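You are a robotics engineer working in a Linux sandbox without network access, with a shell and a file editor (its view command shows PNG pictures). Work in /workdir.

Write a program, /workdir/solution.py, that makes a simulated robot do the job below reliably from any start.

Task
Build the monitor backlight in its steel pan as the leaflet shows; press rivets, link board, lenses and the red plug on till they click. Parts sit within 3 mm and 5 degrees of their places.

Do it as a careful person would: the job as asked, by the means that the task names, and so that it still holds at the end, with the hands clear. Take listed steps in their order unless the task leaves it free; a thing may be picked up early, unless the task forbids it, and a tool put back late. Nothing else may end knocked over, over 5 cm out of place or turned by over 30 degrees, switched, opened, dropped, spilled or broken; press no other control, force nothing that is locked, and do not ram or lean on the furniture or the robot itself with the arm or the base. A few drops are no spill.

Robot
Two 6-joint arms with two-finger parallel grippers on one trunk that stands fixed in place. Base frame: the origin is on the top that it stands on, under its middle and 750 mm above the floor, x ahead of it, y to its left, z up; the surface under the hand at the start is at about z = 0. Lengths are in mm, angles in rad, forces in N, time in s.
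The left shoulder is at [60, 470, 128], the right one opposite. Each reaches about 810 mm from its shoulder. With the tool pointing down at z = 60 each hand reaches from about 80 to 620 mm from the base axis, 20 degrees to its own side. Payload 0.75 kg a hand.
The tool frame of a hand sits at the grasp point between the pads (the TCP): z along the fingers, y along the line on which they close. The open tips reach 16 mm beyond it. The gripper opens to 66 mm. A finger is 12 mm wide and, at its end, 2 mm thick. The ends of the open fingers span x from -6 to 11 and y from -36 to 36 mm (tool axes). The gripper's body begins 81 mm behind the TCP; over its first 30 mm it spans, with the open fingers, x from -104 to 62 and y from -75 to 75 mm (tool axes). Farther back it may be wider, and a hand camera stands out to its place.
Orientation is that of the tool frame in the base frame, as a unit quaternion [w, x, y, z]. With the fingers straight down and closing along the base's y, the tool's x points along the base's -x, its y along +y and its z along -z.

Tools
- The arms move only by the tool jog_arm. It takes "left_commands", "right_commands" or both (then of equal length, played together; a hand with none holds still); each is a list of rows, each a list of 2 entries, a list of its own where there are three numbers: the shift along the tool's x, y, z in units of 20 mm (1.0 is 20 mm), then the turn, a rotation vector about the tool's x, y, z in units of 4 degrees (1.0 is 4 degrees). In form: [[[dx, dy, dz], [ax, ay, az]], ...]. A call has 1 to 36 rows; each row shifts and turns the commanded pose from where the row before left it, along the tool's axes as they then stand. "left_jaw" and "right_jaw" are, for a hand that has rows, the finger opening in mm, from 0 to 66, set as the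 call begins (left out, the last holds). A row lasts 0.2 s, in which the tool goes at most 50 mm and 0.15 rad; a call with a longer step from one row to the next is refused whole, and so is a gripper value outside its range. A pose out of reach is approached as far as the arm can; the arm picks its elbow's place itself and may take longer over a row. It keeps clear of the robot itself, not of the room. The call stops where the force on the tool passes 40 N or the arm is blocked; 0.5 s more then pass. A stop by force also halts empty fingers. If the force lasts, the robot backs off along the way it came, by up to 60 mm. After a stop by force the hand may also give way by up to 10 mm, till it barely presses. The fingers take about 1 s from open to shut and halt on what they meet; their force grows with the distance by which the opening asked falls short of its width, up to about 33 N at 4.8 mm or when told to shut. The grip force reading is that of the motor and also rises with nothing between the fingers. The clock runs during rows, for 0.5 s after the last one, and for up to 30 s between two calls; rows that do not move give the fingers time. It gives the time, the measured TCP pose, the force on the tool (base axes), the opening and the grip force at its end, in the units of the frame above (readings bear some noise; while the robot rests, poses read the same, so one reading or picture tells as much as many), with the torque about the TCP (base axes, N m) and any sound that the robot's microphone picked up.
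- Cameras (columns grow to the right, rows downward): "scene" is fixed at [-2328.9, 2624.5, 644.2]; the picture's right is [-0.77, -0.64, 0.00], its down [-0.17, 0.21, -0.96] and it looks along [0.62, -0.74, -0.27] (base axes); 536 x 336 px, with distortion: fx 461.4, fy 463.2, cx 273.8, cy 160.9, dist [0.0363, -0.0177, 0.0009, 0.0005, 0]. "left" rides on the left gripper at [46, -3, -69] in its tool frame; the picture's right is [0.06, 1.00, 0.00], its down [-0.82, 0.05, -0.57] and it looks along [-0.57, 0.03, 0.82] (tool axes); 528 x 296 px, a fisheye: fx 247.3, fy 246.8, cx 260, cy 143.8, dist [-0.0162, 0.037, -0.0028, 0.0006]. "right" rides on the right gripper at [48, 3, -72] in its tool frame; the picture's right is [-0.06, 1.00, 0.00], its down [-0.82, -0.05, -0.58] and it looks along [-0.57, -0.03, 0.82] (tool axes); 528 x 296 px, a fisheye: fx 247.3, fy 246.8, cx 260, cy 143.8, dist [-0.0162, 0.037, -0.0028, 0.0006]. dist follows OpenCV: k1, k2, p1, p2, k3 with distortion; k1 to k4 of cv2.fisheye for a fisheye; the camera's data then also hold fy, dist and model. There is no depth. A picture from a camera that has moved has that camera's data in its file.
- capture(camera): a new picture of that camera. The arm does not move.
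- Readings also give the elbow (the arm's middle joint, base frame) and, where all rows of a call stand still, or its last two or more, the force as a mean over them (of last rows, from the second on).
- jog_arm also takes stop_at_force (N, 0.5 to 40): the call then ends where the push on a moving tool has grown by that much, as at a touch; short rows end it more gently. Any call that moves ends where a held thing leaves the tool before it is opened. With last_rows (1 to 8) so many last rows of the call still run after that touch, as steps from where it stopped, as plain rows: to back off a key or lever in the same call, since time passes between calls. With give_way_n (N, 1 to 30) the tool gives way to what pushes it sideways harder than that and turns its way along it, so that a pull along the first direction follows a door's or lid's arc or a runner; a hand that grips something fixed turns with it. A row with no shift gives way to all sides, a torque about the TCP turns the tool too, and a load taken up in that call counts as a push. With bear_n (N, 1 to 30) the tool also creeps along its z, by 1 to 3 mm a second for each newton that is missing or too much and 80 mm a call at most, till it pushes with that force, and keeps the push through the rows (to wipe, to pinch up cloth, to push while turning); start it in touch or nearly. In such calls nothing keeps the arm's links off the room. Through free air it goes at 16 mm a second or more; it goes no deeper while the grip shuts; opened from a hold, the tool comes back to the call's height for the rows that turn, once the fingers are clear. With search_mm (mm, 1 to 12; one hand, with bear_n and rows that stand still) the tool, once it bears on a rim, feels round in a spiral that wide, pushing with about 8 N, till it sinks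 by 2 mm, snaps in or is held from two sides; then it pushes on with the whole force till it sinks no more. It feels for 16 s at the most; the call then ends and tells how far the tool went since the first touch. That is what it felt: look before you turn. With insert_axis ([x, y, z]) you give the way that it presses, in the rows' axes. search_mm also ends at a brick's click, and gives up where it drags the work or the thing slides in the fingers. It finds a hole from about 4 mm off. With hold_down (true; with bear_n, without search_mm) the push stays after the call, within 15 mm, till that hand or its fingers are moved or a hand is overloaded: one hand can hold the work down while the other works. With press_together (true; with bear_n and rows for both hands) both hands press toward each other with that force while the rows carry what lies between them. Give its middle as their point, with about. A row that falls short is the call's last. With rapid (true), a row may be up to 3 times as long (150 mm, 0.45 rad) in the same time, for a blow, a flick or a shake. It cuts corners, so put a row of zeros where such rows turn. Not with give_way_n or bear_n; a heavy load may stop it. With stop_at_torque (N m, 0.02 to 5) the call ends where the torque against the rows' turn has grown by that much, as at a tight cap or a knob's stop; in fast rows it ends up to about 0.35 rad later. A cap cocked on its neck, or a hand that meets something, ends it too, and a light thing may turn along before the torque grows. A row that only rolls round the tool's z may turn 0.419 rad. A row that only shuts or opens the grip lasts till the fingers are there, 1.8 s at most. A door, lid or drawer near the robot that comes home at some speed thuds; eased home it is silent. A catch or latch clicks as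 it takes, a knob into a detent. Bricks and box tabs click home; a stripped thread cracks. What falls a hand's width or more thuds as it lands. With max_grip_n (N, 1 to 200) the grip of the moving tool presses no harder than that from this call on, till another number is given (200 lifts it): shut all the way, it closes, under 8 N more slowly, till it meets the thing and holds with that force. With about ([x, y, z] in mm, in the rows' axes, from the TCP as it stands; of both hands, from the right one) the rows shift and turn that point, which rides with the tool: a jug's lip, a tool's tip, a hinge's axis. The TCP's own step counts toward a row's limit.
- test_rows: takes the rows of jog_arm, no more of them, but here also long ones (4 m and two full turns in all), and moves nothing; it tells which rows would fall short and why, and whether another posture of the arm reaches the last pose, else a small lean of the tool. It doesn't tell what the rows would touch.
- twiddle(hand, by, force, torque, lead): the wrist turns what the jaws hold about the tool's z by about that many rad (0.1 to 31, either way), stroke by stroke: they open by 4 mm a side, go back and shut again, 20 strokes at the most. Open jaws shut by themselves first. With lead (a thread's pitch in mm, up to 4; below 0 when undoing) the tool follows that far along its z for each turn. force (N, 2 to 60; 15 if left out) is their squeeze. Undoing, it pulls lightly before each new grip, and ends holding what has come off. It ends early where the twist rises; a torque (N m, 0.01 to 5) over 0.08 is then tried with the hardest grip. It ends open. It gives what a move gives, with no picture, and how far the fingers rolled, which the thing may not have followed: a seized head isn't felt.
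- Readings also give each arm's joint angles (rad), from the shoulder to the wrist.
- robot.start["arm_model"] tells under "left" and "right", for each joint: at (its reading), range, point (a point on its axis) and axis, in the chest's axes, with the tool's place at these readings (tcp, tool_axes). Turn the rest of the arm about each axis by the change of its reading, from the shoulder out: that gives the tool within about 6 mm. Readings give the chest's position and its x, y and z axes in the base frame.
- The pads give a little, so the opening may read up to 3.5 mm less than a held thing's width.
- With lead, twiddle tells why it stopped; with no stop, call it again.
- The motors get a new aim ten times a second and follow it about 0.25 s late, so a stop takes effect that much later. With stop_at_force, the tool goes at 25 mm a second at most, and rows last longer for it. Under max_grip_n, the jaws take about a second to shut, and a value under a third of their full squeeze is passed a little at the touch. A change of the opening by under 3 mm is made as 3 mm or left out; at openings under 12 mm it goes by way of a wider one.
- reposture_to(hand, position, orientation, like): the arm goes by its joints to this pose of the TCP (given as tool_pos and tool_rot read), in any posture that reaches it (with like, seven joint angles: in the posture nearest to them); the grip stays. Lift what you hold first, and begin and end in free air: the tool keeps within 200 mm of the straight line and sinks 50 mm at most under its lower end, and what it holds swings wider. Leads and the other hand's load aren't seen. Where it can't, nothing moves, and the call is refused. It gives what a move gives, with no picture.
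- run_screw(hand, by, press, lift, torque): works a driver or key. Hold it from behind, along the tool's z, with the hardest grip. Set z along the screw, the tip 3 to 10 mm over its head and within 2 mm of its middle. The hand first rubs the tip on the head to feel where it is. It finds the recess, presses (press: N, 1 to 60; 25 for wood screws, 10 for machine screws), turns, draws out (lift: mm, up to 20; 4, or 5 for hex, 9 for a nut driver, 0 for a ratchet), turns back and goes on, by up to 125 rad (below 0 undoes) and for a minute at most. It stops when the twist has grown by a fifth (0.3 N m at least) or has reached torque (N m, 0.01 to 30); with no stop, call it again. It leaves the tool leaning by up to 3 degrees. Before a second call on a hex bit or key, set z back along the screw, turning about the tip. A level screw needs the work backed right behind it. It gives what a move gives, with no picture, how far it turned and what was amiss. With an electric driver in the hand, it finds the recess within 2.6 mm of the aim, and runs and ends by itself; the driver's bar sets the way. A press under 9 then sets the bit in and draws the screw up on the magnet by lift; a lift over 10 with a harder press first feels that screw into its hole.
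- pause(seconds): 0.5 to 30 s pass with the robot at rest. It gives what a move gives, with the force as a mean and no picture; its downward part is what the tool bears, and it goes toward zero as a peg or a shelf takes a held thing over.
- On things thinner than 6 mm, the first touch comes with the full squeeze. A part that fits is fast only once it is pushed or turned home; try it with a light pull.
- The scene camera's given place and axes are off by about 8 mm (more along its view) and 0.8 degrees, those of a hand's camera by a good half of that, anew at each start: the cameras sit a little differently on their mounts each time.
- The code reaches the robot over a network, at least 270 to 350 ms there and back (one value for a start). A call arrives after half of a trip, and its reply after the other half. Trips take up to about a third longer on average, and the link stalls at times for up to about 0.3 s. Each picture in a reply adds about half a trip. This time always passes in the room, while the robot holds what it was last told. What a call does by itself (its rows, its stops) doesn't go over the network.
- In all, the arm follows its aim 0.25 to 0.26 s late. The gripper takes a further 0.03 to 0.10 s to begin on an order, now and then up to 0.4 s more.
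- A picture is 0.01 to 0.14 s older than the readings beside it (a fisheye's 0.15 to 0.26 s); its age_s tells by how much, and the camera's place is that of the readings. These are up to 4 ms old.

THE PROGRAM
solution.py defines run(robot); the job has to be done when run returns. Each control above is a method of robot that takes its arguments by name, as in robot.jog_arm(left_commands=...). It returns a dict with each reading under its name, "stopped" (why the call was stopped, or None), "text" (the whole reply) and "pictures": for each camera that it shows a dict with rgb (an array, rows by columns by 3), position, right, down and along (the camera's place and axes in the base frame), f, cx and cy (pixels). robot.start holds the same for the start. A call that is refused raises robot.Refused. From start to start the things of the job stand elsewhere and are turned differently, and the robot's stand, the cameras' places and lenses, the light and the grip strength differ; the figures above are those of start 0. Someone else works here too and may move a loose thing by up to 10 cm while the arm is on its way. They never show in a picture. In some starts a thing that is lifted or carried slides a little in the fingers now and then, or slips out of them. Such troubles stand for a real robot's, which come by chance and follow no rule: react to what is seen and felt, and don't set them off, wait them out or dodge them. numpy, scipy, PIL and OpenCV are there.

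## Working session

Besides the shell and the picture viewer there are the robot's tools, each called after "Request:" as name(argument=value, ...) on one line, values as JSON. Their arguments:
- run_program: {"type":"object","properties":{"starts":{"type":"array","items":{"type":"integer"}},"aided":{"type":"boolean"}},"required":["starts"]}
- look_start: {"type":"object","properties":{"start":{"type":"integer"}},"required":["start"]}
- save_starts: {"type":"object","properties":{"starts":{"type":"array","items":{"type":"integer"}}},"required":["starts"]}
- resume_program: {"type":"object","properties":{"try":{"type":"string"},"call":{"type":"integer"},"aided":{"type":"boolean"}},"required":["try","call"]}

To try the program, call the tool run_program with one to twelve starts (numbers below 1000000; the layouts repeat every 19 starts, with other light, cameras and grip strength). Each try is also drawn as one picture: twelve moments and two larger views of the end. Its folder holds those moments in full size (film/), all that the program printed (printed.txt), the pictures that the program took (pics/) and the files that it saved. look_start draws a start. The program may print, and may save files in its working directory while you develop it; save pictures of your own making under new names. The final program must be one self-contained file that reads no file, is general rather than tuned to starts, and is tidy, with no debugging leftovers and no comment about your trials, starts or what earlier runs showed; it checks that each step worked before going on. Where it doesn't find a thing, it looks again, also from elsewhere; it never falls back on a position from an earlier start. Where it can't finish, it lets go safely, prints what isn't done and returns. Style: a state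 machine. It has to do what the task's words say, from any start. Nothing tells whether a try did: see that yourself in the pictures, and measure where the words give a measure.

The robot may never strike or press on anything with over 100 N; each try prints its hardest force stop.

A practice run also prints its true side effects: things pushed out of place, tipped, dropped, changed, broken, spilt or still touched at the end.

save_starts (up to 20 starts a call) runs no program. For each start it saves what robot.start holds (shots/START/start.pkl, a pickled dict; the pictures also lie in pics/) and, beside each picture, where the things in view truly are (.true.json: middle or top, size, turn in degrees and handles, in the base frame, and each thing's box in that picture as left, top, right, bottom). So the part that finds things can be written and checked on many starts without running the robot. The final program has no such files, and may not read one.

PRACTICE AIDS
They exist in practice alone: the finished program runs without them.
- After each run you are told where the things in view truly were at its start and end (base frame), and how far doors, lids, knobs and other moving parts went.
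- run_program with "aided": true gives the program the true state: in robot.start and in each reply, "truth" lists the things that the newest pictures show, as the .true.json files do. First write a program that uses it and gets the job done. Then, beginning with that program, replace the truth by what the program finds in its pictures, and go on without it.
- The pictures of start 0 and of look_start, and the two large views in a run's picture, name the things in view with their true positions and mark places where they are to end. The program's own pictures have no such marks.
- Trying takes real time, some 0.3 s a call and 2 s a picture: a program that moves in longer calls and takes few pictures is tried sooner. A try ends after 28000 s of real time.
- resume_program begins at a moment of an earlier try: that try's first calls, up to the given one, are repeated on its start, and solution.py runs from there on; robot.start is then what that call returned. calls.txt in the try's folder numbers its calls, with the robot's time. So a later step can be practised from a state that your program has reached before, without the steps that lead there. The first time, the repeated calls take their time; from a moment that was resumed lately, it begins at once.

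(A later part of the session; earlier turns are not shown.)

```bash
cd /workdir && wc -l src/*.py && cat src/k_job.py
```

```text
   102 src/a_math.py
   382 src/b_vision.py
   102 src/c_shapes.py
    95 src/d_arm.py
   179 src/e_move.py
   104 src/f_cell.py
   179 src/g_parts.py
   194 src/h_plan.py
   285 src/i_find.py
   215 src/j_work.py
   335 src/k_job.py
  2172 total
from j_work import *
# ---------------------------------------------------------------- the job


class State(Enum):
    CALIBRATE = auto()      # find the kit, and each arm's errors
    SURVEY = auto()         # look over the table for parts that are not known
    CHOOSE = auto()         # take the next seat, and a part for it or one that is in the way
    INSPECT = auto()        # look closely at that part
    GRASP = auto()
    LAY = auto()            # put it down on the board, to take it anew or to have it out of the way
    ALIGN = auto()          # hold it over its seat and measure both
    FIT = auto()            # feel it into its seat and push it home
    CHECK = auto()          # see that it has stayed there
    PRESS = auto()          # push it home with the fingertips
    AUDIT = auto()          # look over the whole build
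    RECOVER = auto()        # after a move that was stopped or a part that slipped
    GIVE_UP = auto()
    FINISH = auto()


# How often a state may come up on the way to one seat.
PATIENCE = {State.CALIBRATE: 3, State.SURVEY: 6, State.CHOOSE: 24, State.INSPECT: 24, State.ALIGN: 14,
            State.RECOVER: 10}
TAPS, ROUNDS, PRESSES, AUDITS = 5, 3, 2, 3
SWAY = np.array([(np.cos(a), np.sin(a), 0) for a in np.arange(13) * np.pi / 4] + [(0, 0, 0)])


class Job:
    def __init__(self, robot):
        self.cell = Cell(robot)
        self.seats = self.cell.seats
        self.seat = self.part = self.move = self.cord = None
        self.arm, self.pictures = self.cell.arms[0], []
        self.visits = dict.fromkeys(State, 0)
        self.rounds = self.presses = self.audits = 0

    def run(self, state=State.CALIBRATE):
        while state:
            self.visits[state] += 1
            if self.visits[state] > PATIENCE.get(state, np.inf):
                state = State.GIVE_UP
            try:
                state = getattr(self, state.name.lower())()
            except Interrupted as reason:
                print(f"{state.name.capitalize()} was interrupted: {reason}")
                state = {State.GIVE_UP: State.FINISH, State.FINISH: None}.get(state, State.RECOVER)
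        undone = [seat.kind.name for seat in self.seats if not seat.part]
        print(f"Not done: {', '.join(undone)}." if undone else "The backlight is built.")

    @property
    def clicked(self):
        return self.cell.link.clicked

    def shun(self):
        """Has the present part taken in another way next time."""
        if self.move and self.move.part is self.part:
            self.part.shunned.append((self.move.arm.side, self.move.pick))

    def calibrate(self):
        cell, self.pictures = self.cell, []
        for arm in cell.arms[::-1]:
            cell.park(arm)
        for arm in cell.arms:
            pictures = cell.calibrate(arm, 15 + 25 * (self.visits[State.CALIBRATE] - 1))
            cell.park(arm)
            if not pictures:
                return State.CALIBRATE
            self.pictures += pictures
        cell.floor = Ground([(KIT, np.eye(4))] + surroundings(cell.arms))
        return State.SURVEY

    def survey(self):
        cell, again = self.cell, self.visits[State.SURVEY] - 1
        spots = np.array(OVERVIEWS + WIDER_VIEWS * (again > 0)) + 35 * SWAY[3 * again % 8, :2] * (again > 0)
        pictures, self.pictures = self.pictures + cell.overviews(spots, 25 * (again % 3) * (-1) ** again), []
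        if again > 2:
            cell.refuted = []
        cell.take_stock(pictures)
        return State.SURVEY if not again and any(cell.missing(kind) for kind in LOOKS) else State.CHOOSE

    def choose(self):
        cell, self.presses = self.cell, 0
        self.seat = next((seat for seat in self.seats if not seat.part), None)
        if not self.seat:
            return State.AUDIT
        loose = [part for part in cell.parts if not part.seated]
        parts = ([part for part in loose if part.in_pan and len(part.shunned) < 4]
                 or [part for part in loose if part.kind is self.seat.kind])
        if not parts:
            return State.SURVEY
        self.part = min(parts, key=self.effort) if len(parts) > 1 else parts[0]
        return State.INSPECT

    def effort(self, part):
        if part.kind is not self.seat.kind:
            return -1.0
        move = plan_move(self.cell.arms, part, self.seat.place, self.cell.ground(part), stops=False)
        return min(move.cost if move else np.inf, 2 * REGRASP) + 2.0 * len(part.shunned)

    def inspect(self):
        cell, part, expected = self.cell, self.part, self.part.middle
        pictures = cell.close_views(part, (0, 0, 40, -40)[self.visits[State.INSPECT] % 4])
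        if not cell.find_again(part, pictures):
            cell.doubt(part)
            cell.parts.remove(part)
            self.pictures = pictures
            return State.SURVEY
        if norm(part.middle - expected) > 15:
            return State.INSPECT
        if part.kind is not self.seat.kind:
            if not part.in_pan:
                return State.CHOOSE
        elif self.seat.holds(part.place):
            if part.home or part.kind is BAR:
                return self.accept()
            if self.presses < PRESSES:
                return State.PRESS
        self.cord = cord_near(part, pictures)
        return State.GRASP

    def grasp(self):
        cell, part, ground = self.cell, self.part, self.cell.ground(self.part)
        wanted = part.kind is self.seat.kind
        goal = self.seat.place if wanted else next(s for s in self.seats if s.kind is part.kind).drawn
        move = self.move = plan_move(cell.arms, part, goal, ground, self.cord, direct=wanted)
        if not move:
            part.shunned.append((None, np.eye(4)))
            return State.CHOOSE
        arm = self.arm = move.arm
        note("plan", arm.side, move.final, move.cost, [round(np.arctan2(t[2, 0], -t[2, 2]) / DEG) for t in (move.pick, move.target @ move.grasp)], move.opening, move.target[:3, 3])
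        cell.travel(arm, shifted(move.pick, 32 * EZ), jaw=move.opening + 10)
        arm.lower(shifted(move.pick, 23 * EZ))
        place, fit = refine(part.kind, part.place, [cell.look(arm)], cell.things(part), (1.5, 1.5, 0.2, 0.01, 0.01, 0.05))
        note("pre", fit.support, fit.count, fit.twist[:3])
        if fit.support < 0.3:
            self.shun()
            return State.INSPECT
        part.place, move.pick = place, fit.motion @ move.pick
        for _ in range(3):
            arm.lower(shifted(move.pick, -0.2 * EZ), 13, touching=True, jaw=move.opening)
            off = log6(inv(arm.tip) @ move.pick)
            note("at", arm.tip[:3, 3] - move.pick[:3, 3])
            if norm(off[:3]) < 1.8:
                arm.jaws(0)
                break
        note("grip", arm.opening, move.width)
        if abs(arm.opening - (move.width - 1.2)) > 1.5:
            self.shun()
            if arm.opening < 3:
                cell.doubt(part)
            arm.jaws(move.opening)
            arm.rise(30)
            return State.INSPECT
        arm.load, arm.gripped, arm.hold = part, arm.opening, exp6(off * [1, 0, 1, 0, 1, 0]) @ inv(move.grasp)
        self.rounds, self.presses, cell.link.clicked, part.home = 0, 0, False, False
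        return State.ALIGN if move.final else State.LAY

    def lay(self):
        arm = self.arm
        tip = self.move.target @ inv(arm.hold)
        self.cell.travel(arm, shifted(tip, 20 * EZ))
        arm.lower(shifted(tip, 11 * EZ))
        arm.lower(shifted(tip, -0.5 * EZ), 4, touching=True)
        note("laid", arm.tip[:3, 3] - tip[:3, 3])
        self.let_go()
        return State.INSPECT

    def put_back(self):
        """Makes the place where the part was taken its target again."""
        move, arm = self.move, self.arm
        place = move.pick @ arm.hold
        sunk = self.cell.ground().gap(apply(place, self.part.kind.points), 0)
        move.final, move.target, move.release = False, shifted(place, max(-sunk, 0) * EZ), move.opening
        self.shun()
        return State.LAY

    def let_go(self):
        arm = self.arm
        arm.load.place, arm.load = arm.tip @ arm.hold, None
        arm.bear(0)
        arm.jaws(self.move.release)
        arm.rise(28)

    def align(self):
        cell, arm, seat = self.cell, self.arm, self.seat
        self.rounds += 1
        if self.rounds > ROUNDS:
            return self.put_back()
        tip = shifted(seat.like(self.move.target) @ inv(arm.hold), (seat.kind.entry + 6) * EZ)
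        cell.travel(arm, shifted(tip, 9 * EZ))
        arm.lower(tip)
        pictures = [cell.look(arm)]
        if seat.kind in (RIVET, PLUG) or self.rounds > 1:
            pictures += cell.watch(arm)
        seen = cell.see_load(arm, pictures)
        if min(seen, cell.see_seat(pictures, seat)) < 0.3:
            return State.ALIGN
        self.move.target = seat.like(self.part.place)
        tips, ground = shifted(self.move.target @ inv(arm.hold), 0.8 * seat.kind.engaged * EZ)[None], cell.ground()
        note("hand", rate_hand(arm, ground, tips), finger_gap(ground, tips, np.array([self.move.width]), 0))
        if not np.isfinite(strain(arm, tips)[0]) or min(ground.gap(spread_out(tips, BODY_POINTS), 3)[0],
                                                        finger_gap(ground, tips, np.array([self.move.width]), 0)[0] + 1) < 0:
            return self.put_back()
        return State.FIT

    def fit(self):
        arm, kind = self.arm, self.seat.kind
        tip, search, self.seat.tried = self.move.target @ inv(arm.hold), Search(kind.capture), True
        for _ in range(TAPS):
            aim = search.best()
            arm.lower(shifted(tip, (*aim, kind.engaged - 1.5)), kind.entry - kind.engaged + 4, touching=True)
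            landed = arm.tip[:3, 3] - tip[:3, 3]
            note("tap", aim, landed)
            if self.push(tip[2, 3]):
                self.let_go()
                return State.CHECK
            search.missed(landed[:2])
        return State.ALIGN

    def push(self, level):
        """Pushes the held part harder and harder while it is in its seat. Gives whether it is."""
        arm, kind = self.arm, self.seat.kind
        amiss = (self.seat.drawn - self.seat.place)[:3, 3] * (1, 1, 0) * (kind is RIVET)
        for force, sway in ((11, 0),) if kind is BAR else ((16, 0), (23, 0), (13, 2.5), (32, 0)):
            if self.clicked or kind is BAR and arm.tip[2, 3] < level + 1:
                return True
            arm.bear(force, amiss + sway * SWAY if sway else SWAY[-1:])
            note("push", force, arm.tip[:3, 3] - (self.move.target @ inv(arm.hold))[:3, 3], self.clicked)
            if arm.tip[2, 3] - level > (kind.entry + kind.engaged) / 2 and not self.clicked:
                return False
        return True

    def check(self):
        cell, part = self.cell, self.part
        part.place, part.home = self.seat.like(part.place), self.clicked
        if part.home:
            return self.accept()
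        if part.kind is BAR or self.presses >= PRESSES:
            return State.INSPECT
        place, fit = refine(part.kind, part.place, [cell.look(self.arm)], cell.things(part),
                            (0.7, 0.7, 0.7, 0.01, 0.01, 0.01))
        note("after", fit.support, fit.count, fit.twist[:3], part.home)
        if fit.support < 0.55 or not self.seat.holds(place):
            return State.INSPECT
        part.place = place
        return State.PRESS

    def accept(self):
        """The part is home in its seat."""
        part, place = self.part, self.seat.like(self.part.place)
        part.place = place @ exp6(log6(inv(place) @ part.place) * [1, 1, 0, 0, 0, 1])
        part.seated, self.seat.part, self.cell.link.clicked = True, part, False
        self.visits = dict.fromkeys(State, 0)
        return State.CHOOSE

    def press(self):
        cell, part, kind = self.cell, self.part, self.part.kind
        self.presses += 1
        top = np.r_[part.place[:2, 3], self.seat.place[2, 3] + kind.points[:, 2].max()]
        headings, leans = (v.ravel() for v in np.meshgrid(np.arange(24) * np.pi / 12, np.array([0, -15, -30]) * DEG))
        rotations = pointing(headings, leans)
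        tips = pose(top - 4.95 * rotations[..., 0] * (leans < 0)[:, None], rotations)
        costs = np.array([rate_hand(arm, cell.ground(), tips) + 2 * (leans < 0) for arm in cell.arms])
        side, best = np.unravel_index(costs.argmin(), costs.shape)
        if not np.isfinite(costs[side, best]):
            return State.INSPECT
        arm, tip = cell.arms[side], tips[best]
        self.arm = arm
        cell.travel(arm, shifted(tip, 22 * EZ), jaw=7)
        arm.lower(shifted(tip, 13 * EZ))
        arm.lower(shifted(tip, (kind.engaged - 1.5) * EZ), 5, touching=True)
        note("poke", arm.tip[:3, 3] - tip[:3, 3])
        for force in (23, 32):
            if not self.clicked and arm.tip[2, 3] > tip[2, 3] - 2.5:
                arm.bear(force)
                note("poke", force, arm.tip[:3, 3] - tip[:3, 3], self.clicked)
        arm.bear(0)
        arm.rise(14)
        arm.rise(16, jaw=40)
        return State.CHECK

    def audit(self):
        cell, self.audits = self.cell, self.audits + 1
        pictures = cell.overviews(((0, -60), (0, 55)))
        for seat in self.seats if self.audits <= AUDITS else ():
            part = seat.part
            if any(other.on is seat for other in self.seats):
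                continue
            if not best_views(pictures, part.middle, 1):
                pictures += cell.close_views(part)
            place, fit = refine(part.kind, part.place, best_views(pictures, part.middle, 2), cell.things(part),
                                (1, 1, 0.7, 0.01, 0.01, 0.01))
            note("audit", part.kind.name, fit.support, fit.count, fit.twist[:3])
            if fit.support < 0.25 or not seat.holds(place):
                self.seat, self.part, seat.part, part.seated = seat, part, None, False
                return State.INSPECT
        return State.FINISH

    def recover(self):
        cell, arm, part = self.cell, self.arm, self.part
        if cell.floor is None:
            return State.CALIBRATE
        cell.link.call("pause", seconds=0.6)
        if arm.load and self.clicked:
            self.let_go()
        elif arm.slipped:
            part.place, arm.load = dropped(part.kind, arm.tip @ arm.hold, cell.ground()), None
        for each in cell.arms:
            if each.tip[2, 3] < TRAVEL - 5:
                if not each.load:
                    each.jaws(each.opening + 5)
                each.rise(TRAVEL - each.tip[2, 3])
        if arm.load:
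            return State.ALIGN if self.move.final else State.LAY
        if part not in cell.parts or part.seated:
            return State.CHOOSE
        if self.clicked and part.kind is self.seat.kind:
            return State.CHECK
        self.shun()
        return State.INSPECT

    def give_up(self):
        if self.arm.load:
            self.put_back()
            self.lay()
        return State.FINISH

    def finish(self):
        for arm in self.cell.arms:
            self.cell.park(arm)


def run(robot):
    Job(robot).run()
```

```bash
cd /workdir && cat src/j_work.py && cat dev.py
```

```text
from i_find import *
# ---------------------------------------------------------------- the two arms at the kit

# The first pictures: the left TCP's x, y, z, heading and lean in the base frame; the right one mirrors it.
FIRST_VIEWS = ((270, 200, 200, -10, 20), (330, 130, 170, -75, 15), (260, 30, 160, -110, 5),
               (250, 60, 130, 20, 10), (300, 170, 130, -40, -10))
OVERVIEWS = ((-50, -190), (-50, -320), (110, -320), (120, -170), (120, -20), (90, 130), (0, 215), (-90, 0))
WIDER_VIEWS = ((0, -40), (-150, -170), (-70, -420), (60, -420), (190, -330), (110, 260), (-100, 250), (-150, 100))
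FOUND = 0.45            # the least merit of a part that is really there


class Cell:
    """Both arms, what is known of the parts, and the ways to look and move among them."""

    def __init__(self, robot):
        self.link = Link(robot)
        self.arms = [Arm("left", self.link), Arm("right", self.link)]
        self.pan = Part(PAN, np.eye(4), seated=True)
        self.parts, self.seats = [self.pan], list_seats(self.pan)
        self.floor = None
        self.refuted = []           # (kind, middle) where a closer look or the fingers found no such part

    def other(self, arm):
        return self.arms[arm is self.arms[0]]

    def things(self, without=None):
        held = [arm.load for arm in self.arms]
        return [(KIT, np.eye(4))] + [part.thing for part in self.parts if part is not without and part not in held]

    def landmarks(self):
        return [(KIT, np.eye(4))] + [part.thing for part in self.parts if part.seated and part.kind in (PAN, BAR)]

    def ground(self, without=None):
        return Ground(self.things(without)[1:], self.floor)

    def missing(self, kind):
        return kind.count - sum(part.kind is kind for part in self.parts)

    def snap(self, arm):
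        picture = Picture(self.link.call("capture", camera=arm.side)["pictures"][arm.side])
        picture.joints, picture.opening, picture.blur = arm.joints, arm.opening, arm.blur
        place_picture(arm, picture)
        return picture

    def look(self, arm):
        """A picture, with its colours balanced and its pose checked against the kit."""
        picture, other = self.snap(arm), self.other(arm)
        hand = [(solids, other.tip @ place) for solids, place in fingers(other.opening) + [(BODY, np.eye(4))]]
        picture.hiding = hand + [(a.load.kind.solids, a.tip @ a.hold) for a in self.arms if a.load]
        factors = picture.balance(self.things())
        if factors is None:
            picture.tint(arm.colours)
        else:
            arm.colours = factors
        fit = fit_camera(picture, self.landmarks(), (1.5, 1.5, 1.5, 0.008, 0.008, 0.008), ((2, 3), (1, 3), (1, 2)))
        if fit.support > 0.35 and fit.count > 80:
            arm.sightings.append((picture.joints, picture.frame @ FOCUS, 2 * fit.cover))
            arm.calibrate()
        place_picture(arm, picture)
        if fit.count > 80:
            fit_camera(picture, self.landmarks(), (0.3, 0.3, 0.3, 0.002, 0.002, 0.002), ((1, 2),))
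        picture.hiding = hand
        return picture

    def calibrate(self, arm, lift):
        """Finds the kit and the arm's errors from pictures of the kit as it is delivered. Gives them if they agree."""
        side, pictures = -arm.sign, []
        kit = self.landmarks() + [(BAR.solids, pose((0, y, REST_TOP), about(2, np.pi / 2))) for y in REST_YS]
        for x, y, z, heading, lean in FIRST_VIEWS:
            tcp = pose((x, side * y, z + lift), pointing(side * heading * DEG, lean * DEG))
            arm.follow([arm.solve(tcp)], jaw=66, rest=1)
            pictures.append(self.snap(arm))
        fit_mount(arm, pictures)
        if fit_arm(arm, pictures, kit) < 3:
            return []
        arm.blur = fit_blur(pictures, kit)
        return pictures

    def park(self, arm):
        spot = arm.base @ pose((270, -arm.sign * 340, 130), pointing(arm.sign * 0.55))
        if norm(arm.tip[:3, 3] - spot[:3, 3]) > 40:
            if self.floor is None:
                arm.follow([arm.joints_for(spot)])
            else:
                self.swing(arm, spot)
            arm.anchor()

    def travel(self, arm, tip, **options):
        self.park(self.other(arm))
        self.swing(arm, tip, **options)

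    def swing(self, arm, tip, **options):
        """Rises, goes over whatever lies between, and comes down to the pose."""
        ground, start = self.ground(), arm.tip
        points = np.r_[BODY_POINTS, FINGER_POINTS[::3] + FINGER_WAYS[::3] * arm.opening]
        if arm.load:
            points = np.r_[points, apply(arm.hold, arm.load.kind.points[::4])]
        ends = [t if t[2, 3] > TRAVEL - 14 else raised(t) for t in (start, tip)]
        first, last = (arm.joints_for(t) for t in ends)
        count = 1 + int(max(np.abs(last - first).max() / 0.12, norm(tip[:3, 3] - start[:3, 3]) / 30))
        tips = np.array([arm.tip_at(q) for q in np.linspace(first, last, count + 1)])
        level = np.linspace(ends[0][2, 3], ends[1][2, 3], count + 1)
        tips = shifted(tips, np.maximum(level - tips[:, 2, 3], 0)[:, None] * EZ)
        lifts = np.clip(14 - ground.gap(spread_out(tips, points), 8), 0, 90) * (count > 1)
        lifts = (lifts[:, None] - 12 * np.abs(np.subtract.outer(*[np.arange(count + 1)] * 2))).max(0)
        tips = list(shifted(tips, lifts[:, None] * EZ))
        arm.follow(arm.joints_for(np.array(line(start, tips[0]) + tips[1:] + line(tips[-1], tip))), **options)

    @staticmethod
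    def facing(arm, point):
        return np.arctan2(*(point - apply(arm.base, arm.shoulder))[1::-1])

    def viewpoint(self, arm, point, ground, lean, heading, ahead):
        """A pose near the given lean and heading that has the point so far ahead of the fingers, and its cost."""
        turns, leans = (v.ravel() for v in np.meshgrid(np.arange(-150, 151, 15), np.arange(-35, 41, 5)))
        rotations = pointing(self.facing(arm, point) + turns * DEG, leans * DEG)
        tips = pose(point - rotations @ ahead, rotations)
        tips = shifted(tips, np.maximum(TRAVEL - 10 - tips[:, 2, 3], 0)[:, None] * EZ)
        costs = 0.4 * rate_hand(arm, ground, tips) + ((leans - lean) / 33) ** 2 + ((turns - heading) / 81) ** 2
        costs[finger_gap(ground, tips, np.full(len(tips), 66.0), 8) < 6] = np.inf
        return tips[costs.argmin()], costs.min()

    def views(self, point, angles, ahead):
        """Pictures of a point, one for each (lean, heading), by the arm that is better placed."""
        ground, point = self.ground(), np.array(point, float)
        plans = [[self.viewpoint(arm, point, ground, *pair, ahead) for pair in angles] for arm in self.arms]
        costs = [np.mean([min(cost, 20) for _, cost in plan]) + 0.002 * norm(arm.tip[:3, 3] - point)
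                 for arm, plan in zip(self.arms, plans)]
        arm, pictures = self.arms[np.argmin(costs)], []
        for tip, cost in plans[np.argmin(costs)]:
            if np.isfinite(cost):
                self.travel(arm, tip, jaw=66, rest=1)
                pictures.append(self.look(arm))
        return pictures

    def close_views(self, part, turn=0):
        if part.kind is BAR:
            return self.views(part.middle, ((-22, 35 + turn), (12, -20 + turn)), (-12, 0, 85))
        return self.views(part.middle, ((-30, 45 + turn), (20, turn), (-18, -40 + turn)), (-6, 0, 45))

    def overviews(self, spots, turn=0):
        return [picture for spot in spots for picture in self.views((*spot, 10), [(20, turn)], (-30, 0, 100))]

    def sockets(self, kind):
        """Where such a part may stand upright: in a holder, or in a seat that is not known to be taken."""
        return HOLDERS.get(kind, []) + [seat.place for seat in self.seats
                                        if seat.kind is kind and seat.tried and seat.on.part and not seat.part]

    def credit(self, kind, sightings):
        """The sightings that are to be believed, the best first; those in places that proved empty count less."""
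        rated = []
        for merit, place in sightings:
            doubts = sum(k is kind and norm(spot - apply(place, kind.middle)) < 9 for k, spot in self.refuted)
            rated.append((merit - 0.25 * min(doubts, 2), place))
        return [place for merit, place in sorted(rated, key=merit_of, reverse=True) if merit > FOUND]

    def take_stock(self, pictures):
        """Adds the parts that are missing, as far as the pictures show them; large ones come first."""
        for kinds in ((BAR, LINK, PLUG), (LENS, RIVET)):
            kinds = [kind for kind in kinds if self.missing(kind)]
            traces = Traces(shown(kinds[-1], pictures), self.things(), self.floor) if kinds else None
            for kind in kinds:
                for place in self.credit(kind, traces.sightings(kind, self.missing(kind) + 2, self.sockets(kind))):
                    part = Part(kind, place)
                    if self.missing(kind) and all(norm(p.middle - part.middle) > 10 for p in self.parts if not p.seated):
                        self.parts.append(part)

    def find_again(self, part, pictures):
        """Corrects the part's place by close pictures. Gives whether they show it near where it was."""
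        traces = Traces(shown(part.kind, pictures), self.things(part), self.floor)
        found = self.credit(part.kind, traces.sightings(part.kind, 2, self.sockets(part.kind), part.place))
        if found:
            part.place = found[0]
        return bool(found)

    def doubt(self, part):
        self.refuted.append((part.kind, part.middle))

    def see_load(self, arm, picture):
        """Finds where the held part sits between the fingers, also if it has slid. Gives how well that fits."""
        kind, pivot, things = arm.load.kind, arm.tip @ pose((0, 0, -1.5)), self.things()
        turn, expected, tried = 0.02 if kind is BAR else 0.05, arm.tip @ arm.hold, []
        picture = shown(kind, [picture])[0]
        patch = Patch(picture, apply(expected, kind.core), kind.reach + 9, things, True)
        for x, z, pitch in ((0, 0, 0), (2.5, 1.3, 0), (-2.5, -1.3, 0), (0, 3, 0), (0, 0, 4), (0, 0, -4), (0, 1, 8), (0, 1, -8)):
            start = pivot @ exp6(np.array([x, 0, z, 0, pitch * turn, 0.0])) @ inv(pivot) @ expected
            fit = Fit([picture], [(kind.solids, start)], things, pivot, (0.6, 0.4, 0.45, 0.01, turn, 0.02),
                      ((2, 4), (1, 3), (1, 2)), 2.0)
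            gain = patch.gain(kind.solids, fit.motion @ start)
            tried.append((0.6 * fit.support + gain * (0.9 if tried else 1) - 0.05 * bool(tried), fit.support, fit.motion @ start))
            note("load", (x, z, pitch), fit.support, gain, fit.twist[:3], fit.twist[3:] / DEG)
        _, support, arm.load.place = max(tried, key=merit_of)
        note("held", int(np.argmax([t[0] for t in tried])), support, log6(inv(pivot) @ arm.load.place @ inv(expected) @ pivot) * np.repeat([1, 1 / DEG], 3))
        arm.hold = inv(arm.tip) @ arm.load.place
        return support

    def see_seat(self, picture, seat):
        """Finds where the pan has got to in its jig, and then the part that bears the seat. Gives how well that fits."""
        built, bearer = [part for part in self.parts if part.seated], seat.on.part
        others = self.things()[:1] + [part.thing for part in self.parts if not part.seated]
        fit = Fit([picture], [part.thing for part in built], others, pose(seat.place[:3, 3]),
                  (0.6, 0.6, 0.1, 0.0005, 0.0005, 0.004), ((1, 3), (1, 2)))
        for part in built:
            part.place = fit.motion @ part.place
        if bearer is not self.pan:
            others, tried = others + [part.thing for part in built if part is not bearer], []
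            pin = bearer.place @ pose((0, PIN_Y, 0))
            for swing in (0, 2.5, -2.5, 5, -5) if seat.kind is RIVET else (0,):     # an unriveted bar swings on its pin
                start = pin @ turned(2, swing / (PIN_Y - BOSS_Y)) @ inv(pin) @ bearer.place
                fit = Fit([picture], [(bearer.kind.solids, start)], others, pose(seat.place[:3, 3]),
                          (0.8, 0.3, 0.05, 0.0005, 0.0005, 0.006), ((1, 4), (1, 2)), 2.0)
                tried.append((fit.support - 0.03 * bool(swing), fit, fit.motion @ start))
            _, fit, bearer.place = max(tried, key=merit_of)
            note("bearer", fit.support, fit.count, fit.twist[:3], "off", seat.place[:3, 3] - seat.drawn[:3, 3])
        return fit.support
import sys; sys.path.insert(0,'/workdir/src'); sys.path.insert(0,'/workdir')
import glob,os,importlib
globals().update({k:v for k,v in vars(importlib.import_module(os.path.basename(sorted(glob.glob('/workdir/src/[a-z]_*.py'))[-1])[:-3])).items() if not k.startswith('__')})
import pickle,time,io
np.set_printoptions(suppress=True,linewidth=190,precision=2)
KINDS={k.name:k for k in (PAN,BAR,RIVET,LINK,LENS,PLUG)}; KINDS['bar']=BAR
class Spy:
    """counts and records calls, reports sounds and stops"""
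    def __init__(s,robot,n=0,record=False):
        s._r=robot; s.n=n; s.start=robot.start; s.Refused=robot.Refused; s.truth=robot.start.get('truth'); s.clock=0; s.rec=open('replies.pkl','wb') if record else None; s.events=[]
    def __getattr__(s,name):
        def f(**k):
            try: r=getattr(s._r,name)(**k)
            except s.Refused as e: print('   REFUSED',name,e); s.events.append(f'refused@{s.n}'); raise
            s.n+=1
            if name!='capture': s.clock=r.get('clock')
            if r.get('truth'): s.truth=r['truth']
            if s.rec:
                d=dict(r); d['pictures']={c:{**p,'rgb':cv2.imencode('.png',np.asarray(p['rgb']))[1]} for c,p in (r.get('pictures') or {}).items()}; pickle.dump((s.n,name,k,d),s.rec); s.rec.flush()
            ex={k:v for k,v in r.items() if not k.startswith(('left','right','chest')) and k not in('stopped','text','clock','pictures','taken','truth') and v}
            if ex or r['stopped']:
                print(f'   [call {s.n}]',r['stopped'] or '',ex or '')
                if r['stopped'] or ex!={'heard':'snap'}: s.events.append(f"{str(r['stopped'] or ex.get('heard') or ex)[:28]}@{s.n}")
            return r
        return f
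@__import__("functools").lru_cache(1)
def replies(d):
    h=open(d+'/replies.pkl','rb'); out=[]
    while True:
        try: out.append(pickle.load(h))
        except Exception: return out
class Replay:
    class Refused(Exception): pass
    def __init__(s,d,n): s.R=[e for e in replies(d) if e[0]>n]; s.start={}
    def __getattr__(s,name):
        def f(**k):
            while True:
                n,nm,_,r=s.R.pop(0)
                if nm==name: break
                print('   (replay skips',n,nm,')')
            return {**r,"pictures":{c:{**p,"rgb":cv2.imdecode(p["rgb"],1)} for c,p in r["pictures"].items()}}
        return f
class Dumper(pickle.Pickler):
    def persistent_id(s,o):
        if isinstance(o,Spy): return 'robot'
        if isinstance(o,Kind): return o.name
        if o is BODY: return 'BODY'
        if o is FINGER: return 'F1'
        if o is OTHER_FINGER: return 'F2'
        for k in KINDS.values():
            if o is k.solids: return 'S'+k.name
    def reducer_override(s,o):
        if type(o) is Picture:
            d=dict(vars(o)); d.pop('yuv'); d['rgb']=d['rgb'].astype(np.float16); return _pic,(),d,None,None,_setpic
        if type(o) is Ground:
            import zlib; return _ground,(zlib.compress(o.heights.tobytes(),1),)
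        return NotImplemented
def _pic(): return Picture.__new__(Picture)
def _setpic(p,d): p.hiding=[]; p.__dict__.update(d); p.rgb=p.rgb.astype(np.float32); p.tint(1)
def _ground(b):
    import zlib; g=Ground(); g.heights=np.frombuffer(zlib.decompress(b),np.float32).reshape(g.SIZE).copy(); return g
def save(o,f): 
    with open(f,'wb') as h: Dumper(h).dump(o)
def load(f,robot=None):
    class L(pickle.Unpickler):
        def persistent_load(s,i): return robot if i=='robot' else BODY if i=='BODY' else FINGER if i=='F1' else OTHER_FINGER if i=='F2' else KINDS[i] if i in KINDS else KINDS[i[1:]].solids
    return L(open(f,'rb')).load()
def mark(cell,o=None):
    n=cell.link.robot.n; save(cell if o is None else o,f'at{n}.pkl'); print(f'== call {n} t={cell.link.robot.clock}')
def layout(s):
    import lay
    T=lay.things(s%19); O=np.array([t['centre'] for t in T if 'pan' in t['name']][0],float); O[2]=0
    return [(k,np.array(t['centre'])-O,t) for t in T for k,n in ((RIVET,'rivet'),(LINK,'link'),(LENS,'lens'),(PLUG,'plug')) if n in t['name']]
def show(arm,tag='',ref=None):
    t=arm.tip; print(tag,(t[:3,3]-(0 if ref is None else ref[:3,3])).round(2),'w',arm.opening,'F',arm.reading('wrist_force'))
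def crop(p,centre,half=40,scale=6,gain=1.0,things=None,gamma=1.0):
    u,v=p.project(np.array(centre,float)); hx,hy=(half,half) if np.isscalar(half) else half
    M=np.array([[scale,0,(hx-u)*scale],[0,scale,(hy-v)*scale]],float)
    im=cv2.warpAffine(p.rgb[...,::-1].copy(),M,(int(2*hx*scale),int(2*hy*scale)),flags=cv2.INTER_CUBIC)
    im=np.clip(255*(np.clip(im*gain,0,255)/255)**gamma,0,255).astype(np.uint8)
    if things:
        pts=edge_points(p,things,4/scale)[0]; eye=p.frame[:3,3]
        near=cast(eye,unit(pts-eye),list(things)+p.riders())[0]; pts=pts[near*(np.linalg.norm(pts-eye,axis=1)-.6)<1]
        for x,y in p.project(pts)@M[:,:2].T+M[:,2]:
            if 0<=x<im.shape[1]-1 and 0<=y<im.shape[0]-1: im[int(round(y)),int(round(x))]=(0,255,0)
    return im
def grid(ims,cols,out='/workdir/v/a.png'):
    ims=list(ims)
    while len(ims)%cols: ims.append(ims[0]*0)
    cv2.imwrite(out,np.vstack([np.hstack(ims[i:i+cols]) for i in range(0,len(ims),cols)]))
def ortho(p,z,xs,ys,scale=5,gamma=.8,things=None):
    X,Y=np.meshgrid(np.arange(xs[1],xs[0],-1/scale),np.arange(ys[1],ys[0],-1/scale),indexing='ij')
    px=p.project(np.stack([X,Y,0*X+z],-1)); im=p.sample(px,p.rgb)[...,::-1]*p.inside(px)[...,None]
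    im=np.ascontiguousarray(np.clip(255*(np.clip(im,0,255)/255)**gamma,0,255).astype(np.uint8))
    for y in np.arange(np.ceil(ys[0]/10)*10,ys[1],10):
        u=int((ys[1]-y)*scale); cv2.line(im,(u,0),(u,8),(0,0,255)); cv2.putText(im,str(int(y)),(u-10,20),0,.35,(0,0,255))
    return im
WHERE=[None]
def start_number(): return int((WHERE[0] or os.getcwd()).split('start')[-1].split('_')[0])
def origin():
    import lay
    return np.array([t['centre'] for t in lay.things(start_number()%19) if 'pan' in t['name']][0],float)*[1,1,0]
def true_of(c,part,near=None):
    """(true middle - believed middle, true tilt, true yaw) from the newest picture's truth"""
    word={'link board':'link','light bar':'bar'}.get(part.kind.name,part.kind.name); near=part.middle if near is None else near
    T=[t for t in c.link.robot.truth or [] if word in t['name'] and 'centre' in t]
    if not T: return None
    t=min(T,key=lambda t:norm(t['centre']-origin()-near)); return t['centre']-origin()-near,t.get('tilt'),t.get('yaw')
def surveys():
    fs=glob.glob('/workdir/runs/019_start*/at41.pkl')+glob.glob('/workdir/runs/020_start*/at41.pkl')+glob.glob('/workdir/runs/027_start*/at41.pkl')
    return sorted(((int(f.split('start')[1].split('/')[0]),f) for f in fs),key=lambda e:e[0]%19)
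_layout=layout
def layout(s):
    extra={9:[(LENS,np.array([106,-106,12.]),{'yaw':0}),(RIVET,np.array([94,-66,13.]),{'yaw':48})],10:[(LENS,np.array([104,-34,12.]),{'yaw':0})],15:[(RIVET,np.array([141,-118,13.]),{'yaw':13})],16:[(RIVET,np.array([95,-102,13.]),{'yaw':-9})]}
    return _layout(s)+extra.get(s%19,[])

import functools
@functools.lru_cache(None)
def _origin(s):
    import lay
    return np.array([t['centre'] for t in lay.things(s%19) if 'pan' in t['name']][0],float)*[1,1,0]
def origin(): return _origin(start_number())
SHORT=dict(CALIBRATE='',SURVEY='S',CHOOSE='',INSPECT='i',GRASP='g',LAY='L',ALIGN='a',FIT='f',CHECK='c',PRESS='P',AUDIT='A',RECOVER='R',GIVE_UP='X',FINISH='.')
TRAIL=[]
def hook(saving=True,until=None):
    for st in State:
        def wrapped(job,st=st,f=getattr(Job,st.name.lower())):
            r=job.cell.link.robot; t0=time.process_time()
            if until and until(job,st): raise SystemExit
            if saving and st not in (State.CALIBRATE,State.SURVEY,State.CHOOSE): save((job,st),f'ck{r.n}_{st.name}.pkl')
            print(f"{st.name} {job.part.kind.name if job.part and st not in (State.CHOOSE,State.SURVEY) else ''} n={r.n} t={r.clock}",flush=True); TRAIL.append(SHORT[st.name])
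            out=f(job)
            if st is State.CHOOSE and out is State.INSPECT: TRAIL.append(' '+{BAR:'B',RIVET:'R',LINK:'K',LENS:'L',PLUG:'P'}[job.part.kind]+':')
            if st in (State.INSPECT,State.ALIGN,State.CHECK) and job.part:
                p=job.part; e=true_of(job.cell,p); print('    belief',p.middle.round(1),'tilt',round(np.arccos(np.clip(p.place[2,2],-1,1))/DEG),'truth',e and e[0].round(1),e and e[1],f'cpu {time.process_time()-t0:.1f}')
            if st is State.SURVEY: print('    parts',*[f"{p.kind.name[:4]}({p.middle[0]:.0f},{p.middle[1]:.0f})" for p in job.cell.parts if not p.seated],f'cpu {time.process_time()-t0:.1f}')
            return out
        setattr(Job,st.name.lower(),wrapped)
    _push=Job.push
    def push(job,level):
        ok=_push(job,level)
        if not ok: TRAIL.append('-')
        return ok
    Job.push=push
def harness(robot,ck=None,until=None):
    import traceback
    out=sys.stdout; sys.stdout=open('log.txt','w'); t0=time.time(); err=''
    robot=Spy(robot,int(os.path.basename(ck)[2:].split('_')[0]) if ck else 0,True); hook(True,until)
    try:
        if ck: job,st=load(ck,robot); job.run(st)
        else: job=Job(robot); job.run()
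    except SystemExit: pass
    except Exception: err=traceback.format_exc(); print(err)
    sys.stdout.close(); sys.stdout=out
    print(''.join(TRAIL),f'| {sum(bool(s.part) for s in job.seats)}/12',*robot.events,f'cpu {time.process_time():.0f} real {time.time()-t0:.0f}',err[-500:])
def replay(ck,states=1):
    d=os.path.dirname(ck); WHERE[0]=d; n=int(os.path.basename(ck)[2:].split('_')[0]); robot=Spy(Replay(d,n),n); job,st=load(ck,robot)
    job.seen=[]; _look=Cell.look
    def look(c,a): p=_look(c,a); job.seen.append(p); return p
    Cell.look=look
    for _ in range(states): st=getattr(job,st.name.lower())(); print('->',st)
    Cell.look=_look
    return job
def case(kind,s,n): return load(glob.glob(f'/tmp/cases/{kind}_{s}_{n}_*.pkl')[0])
```

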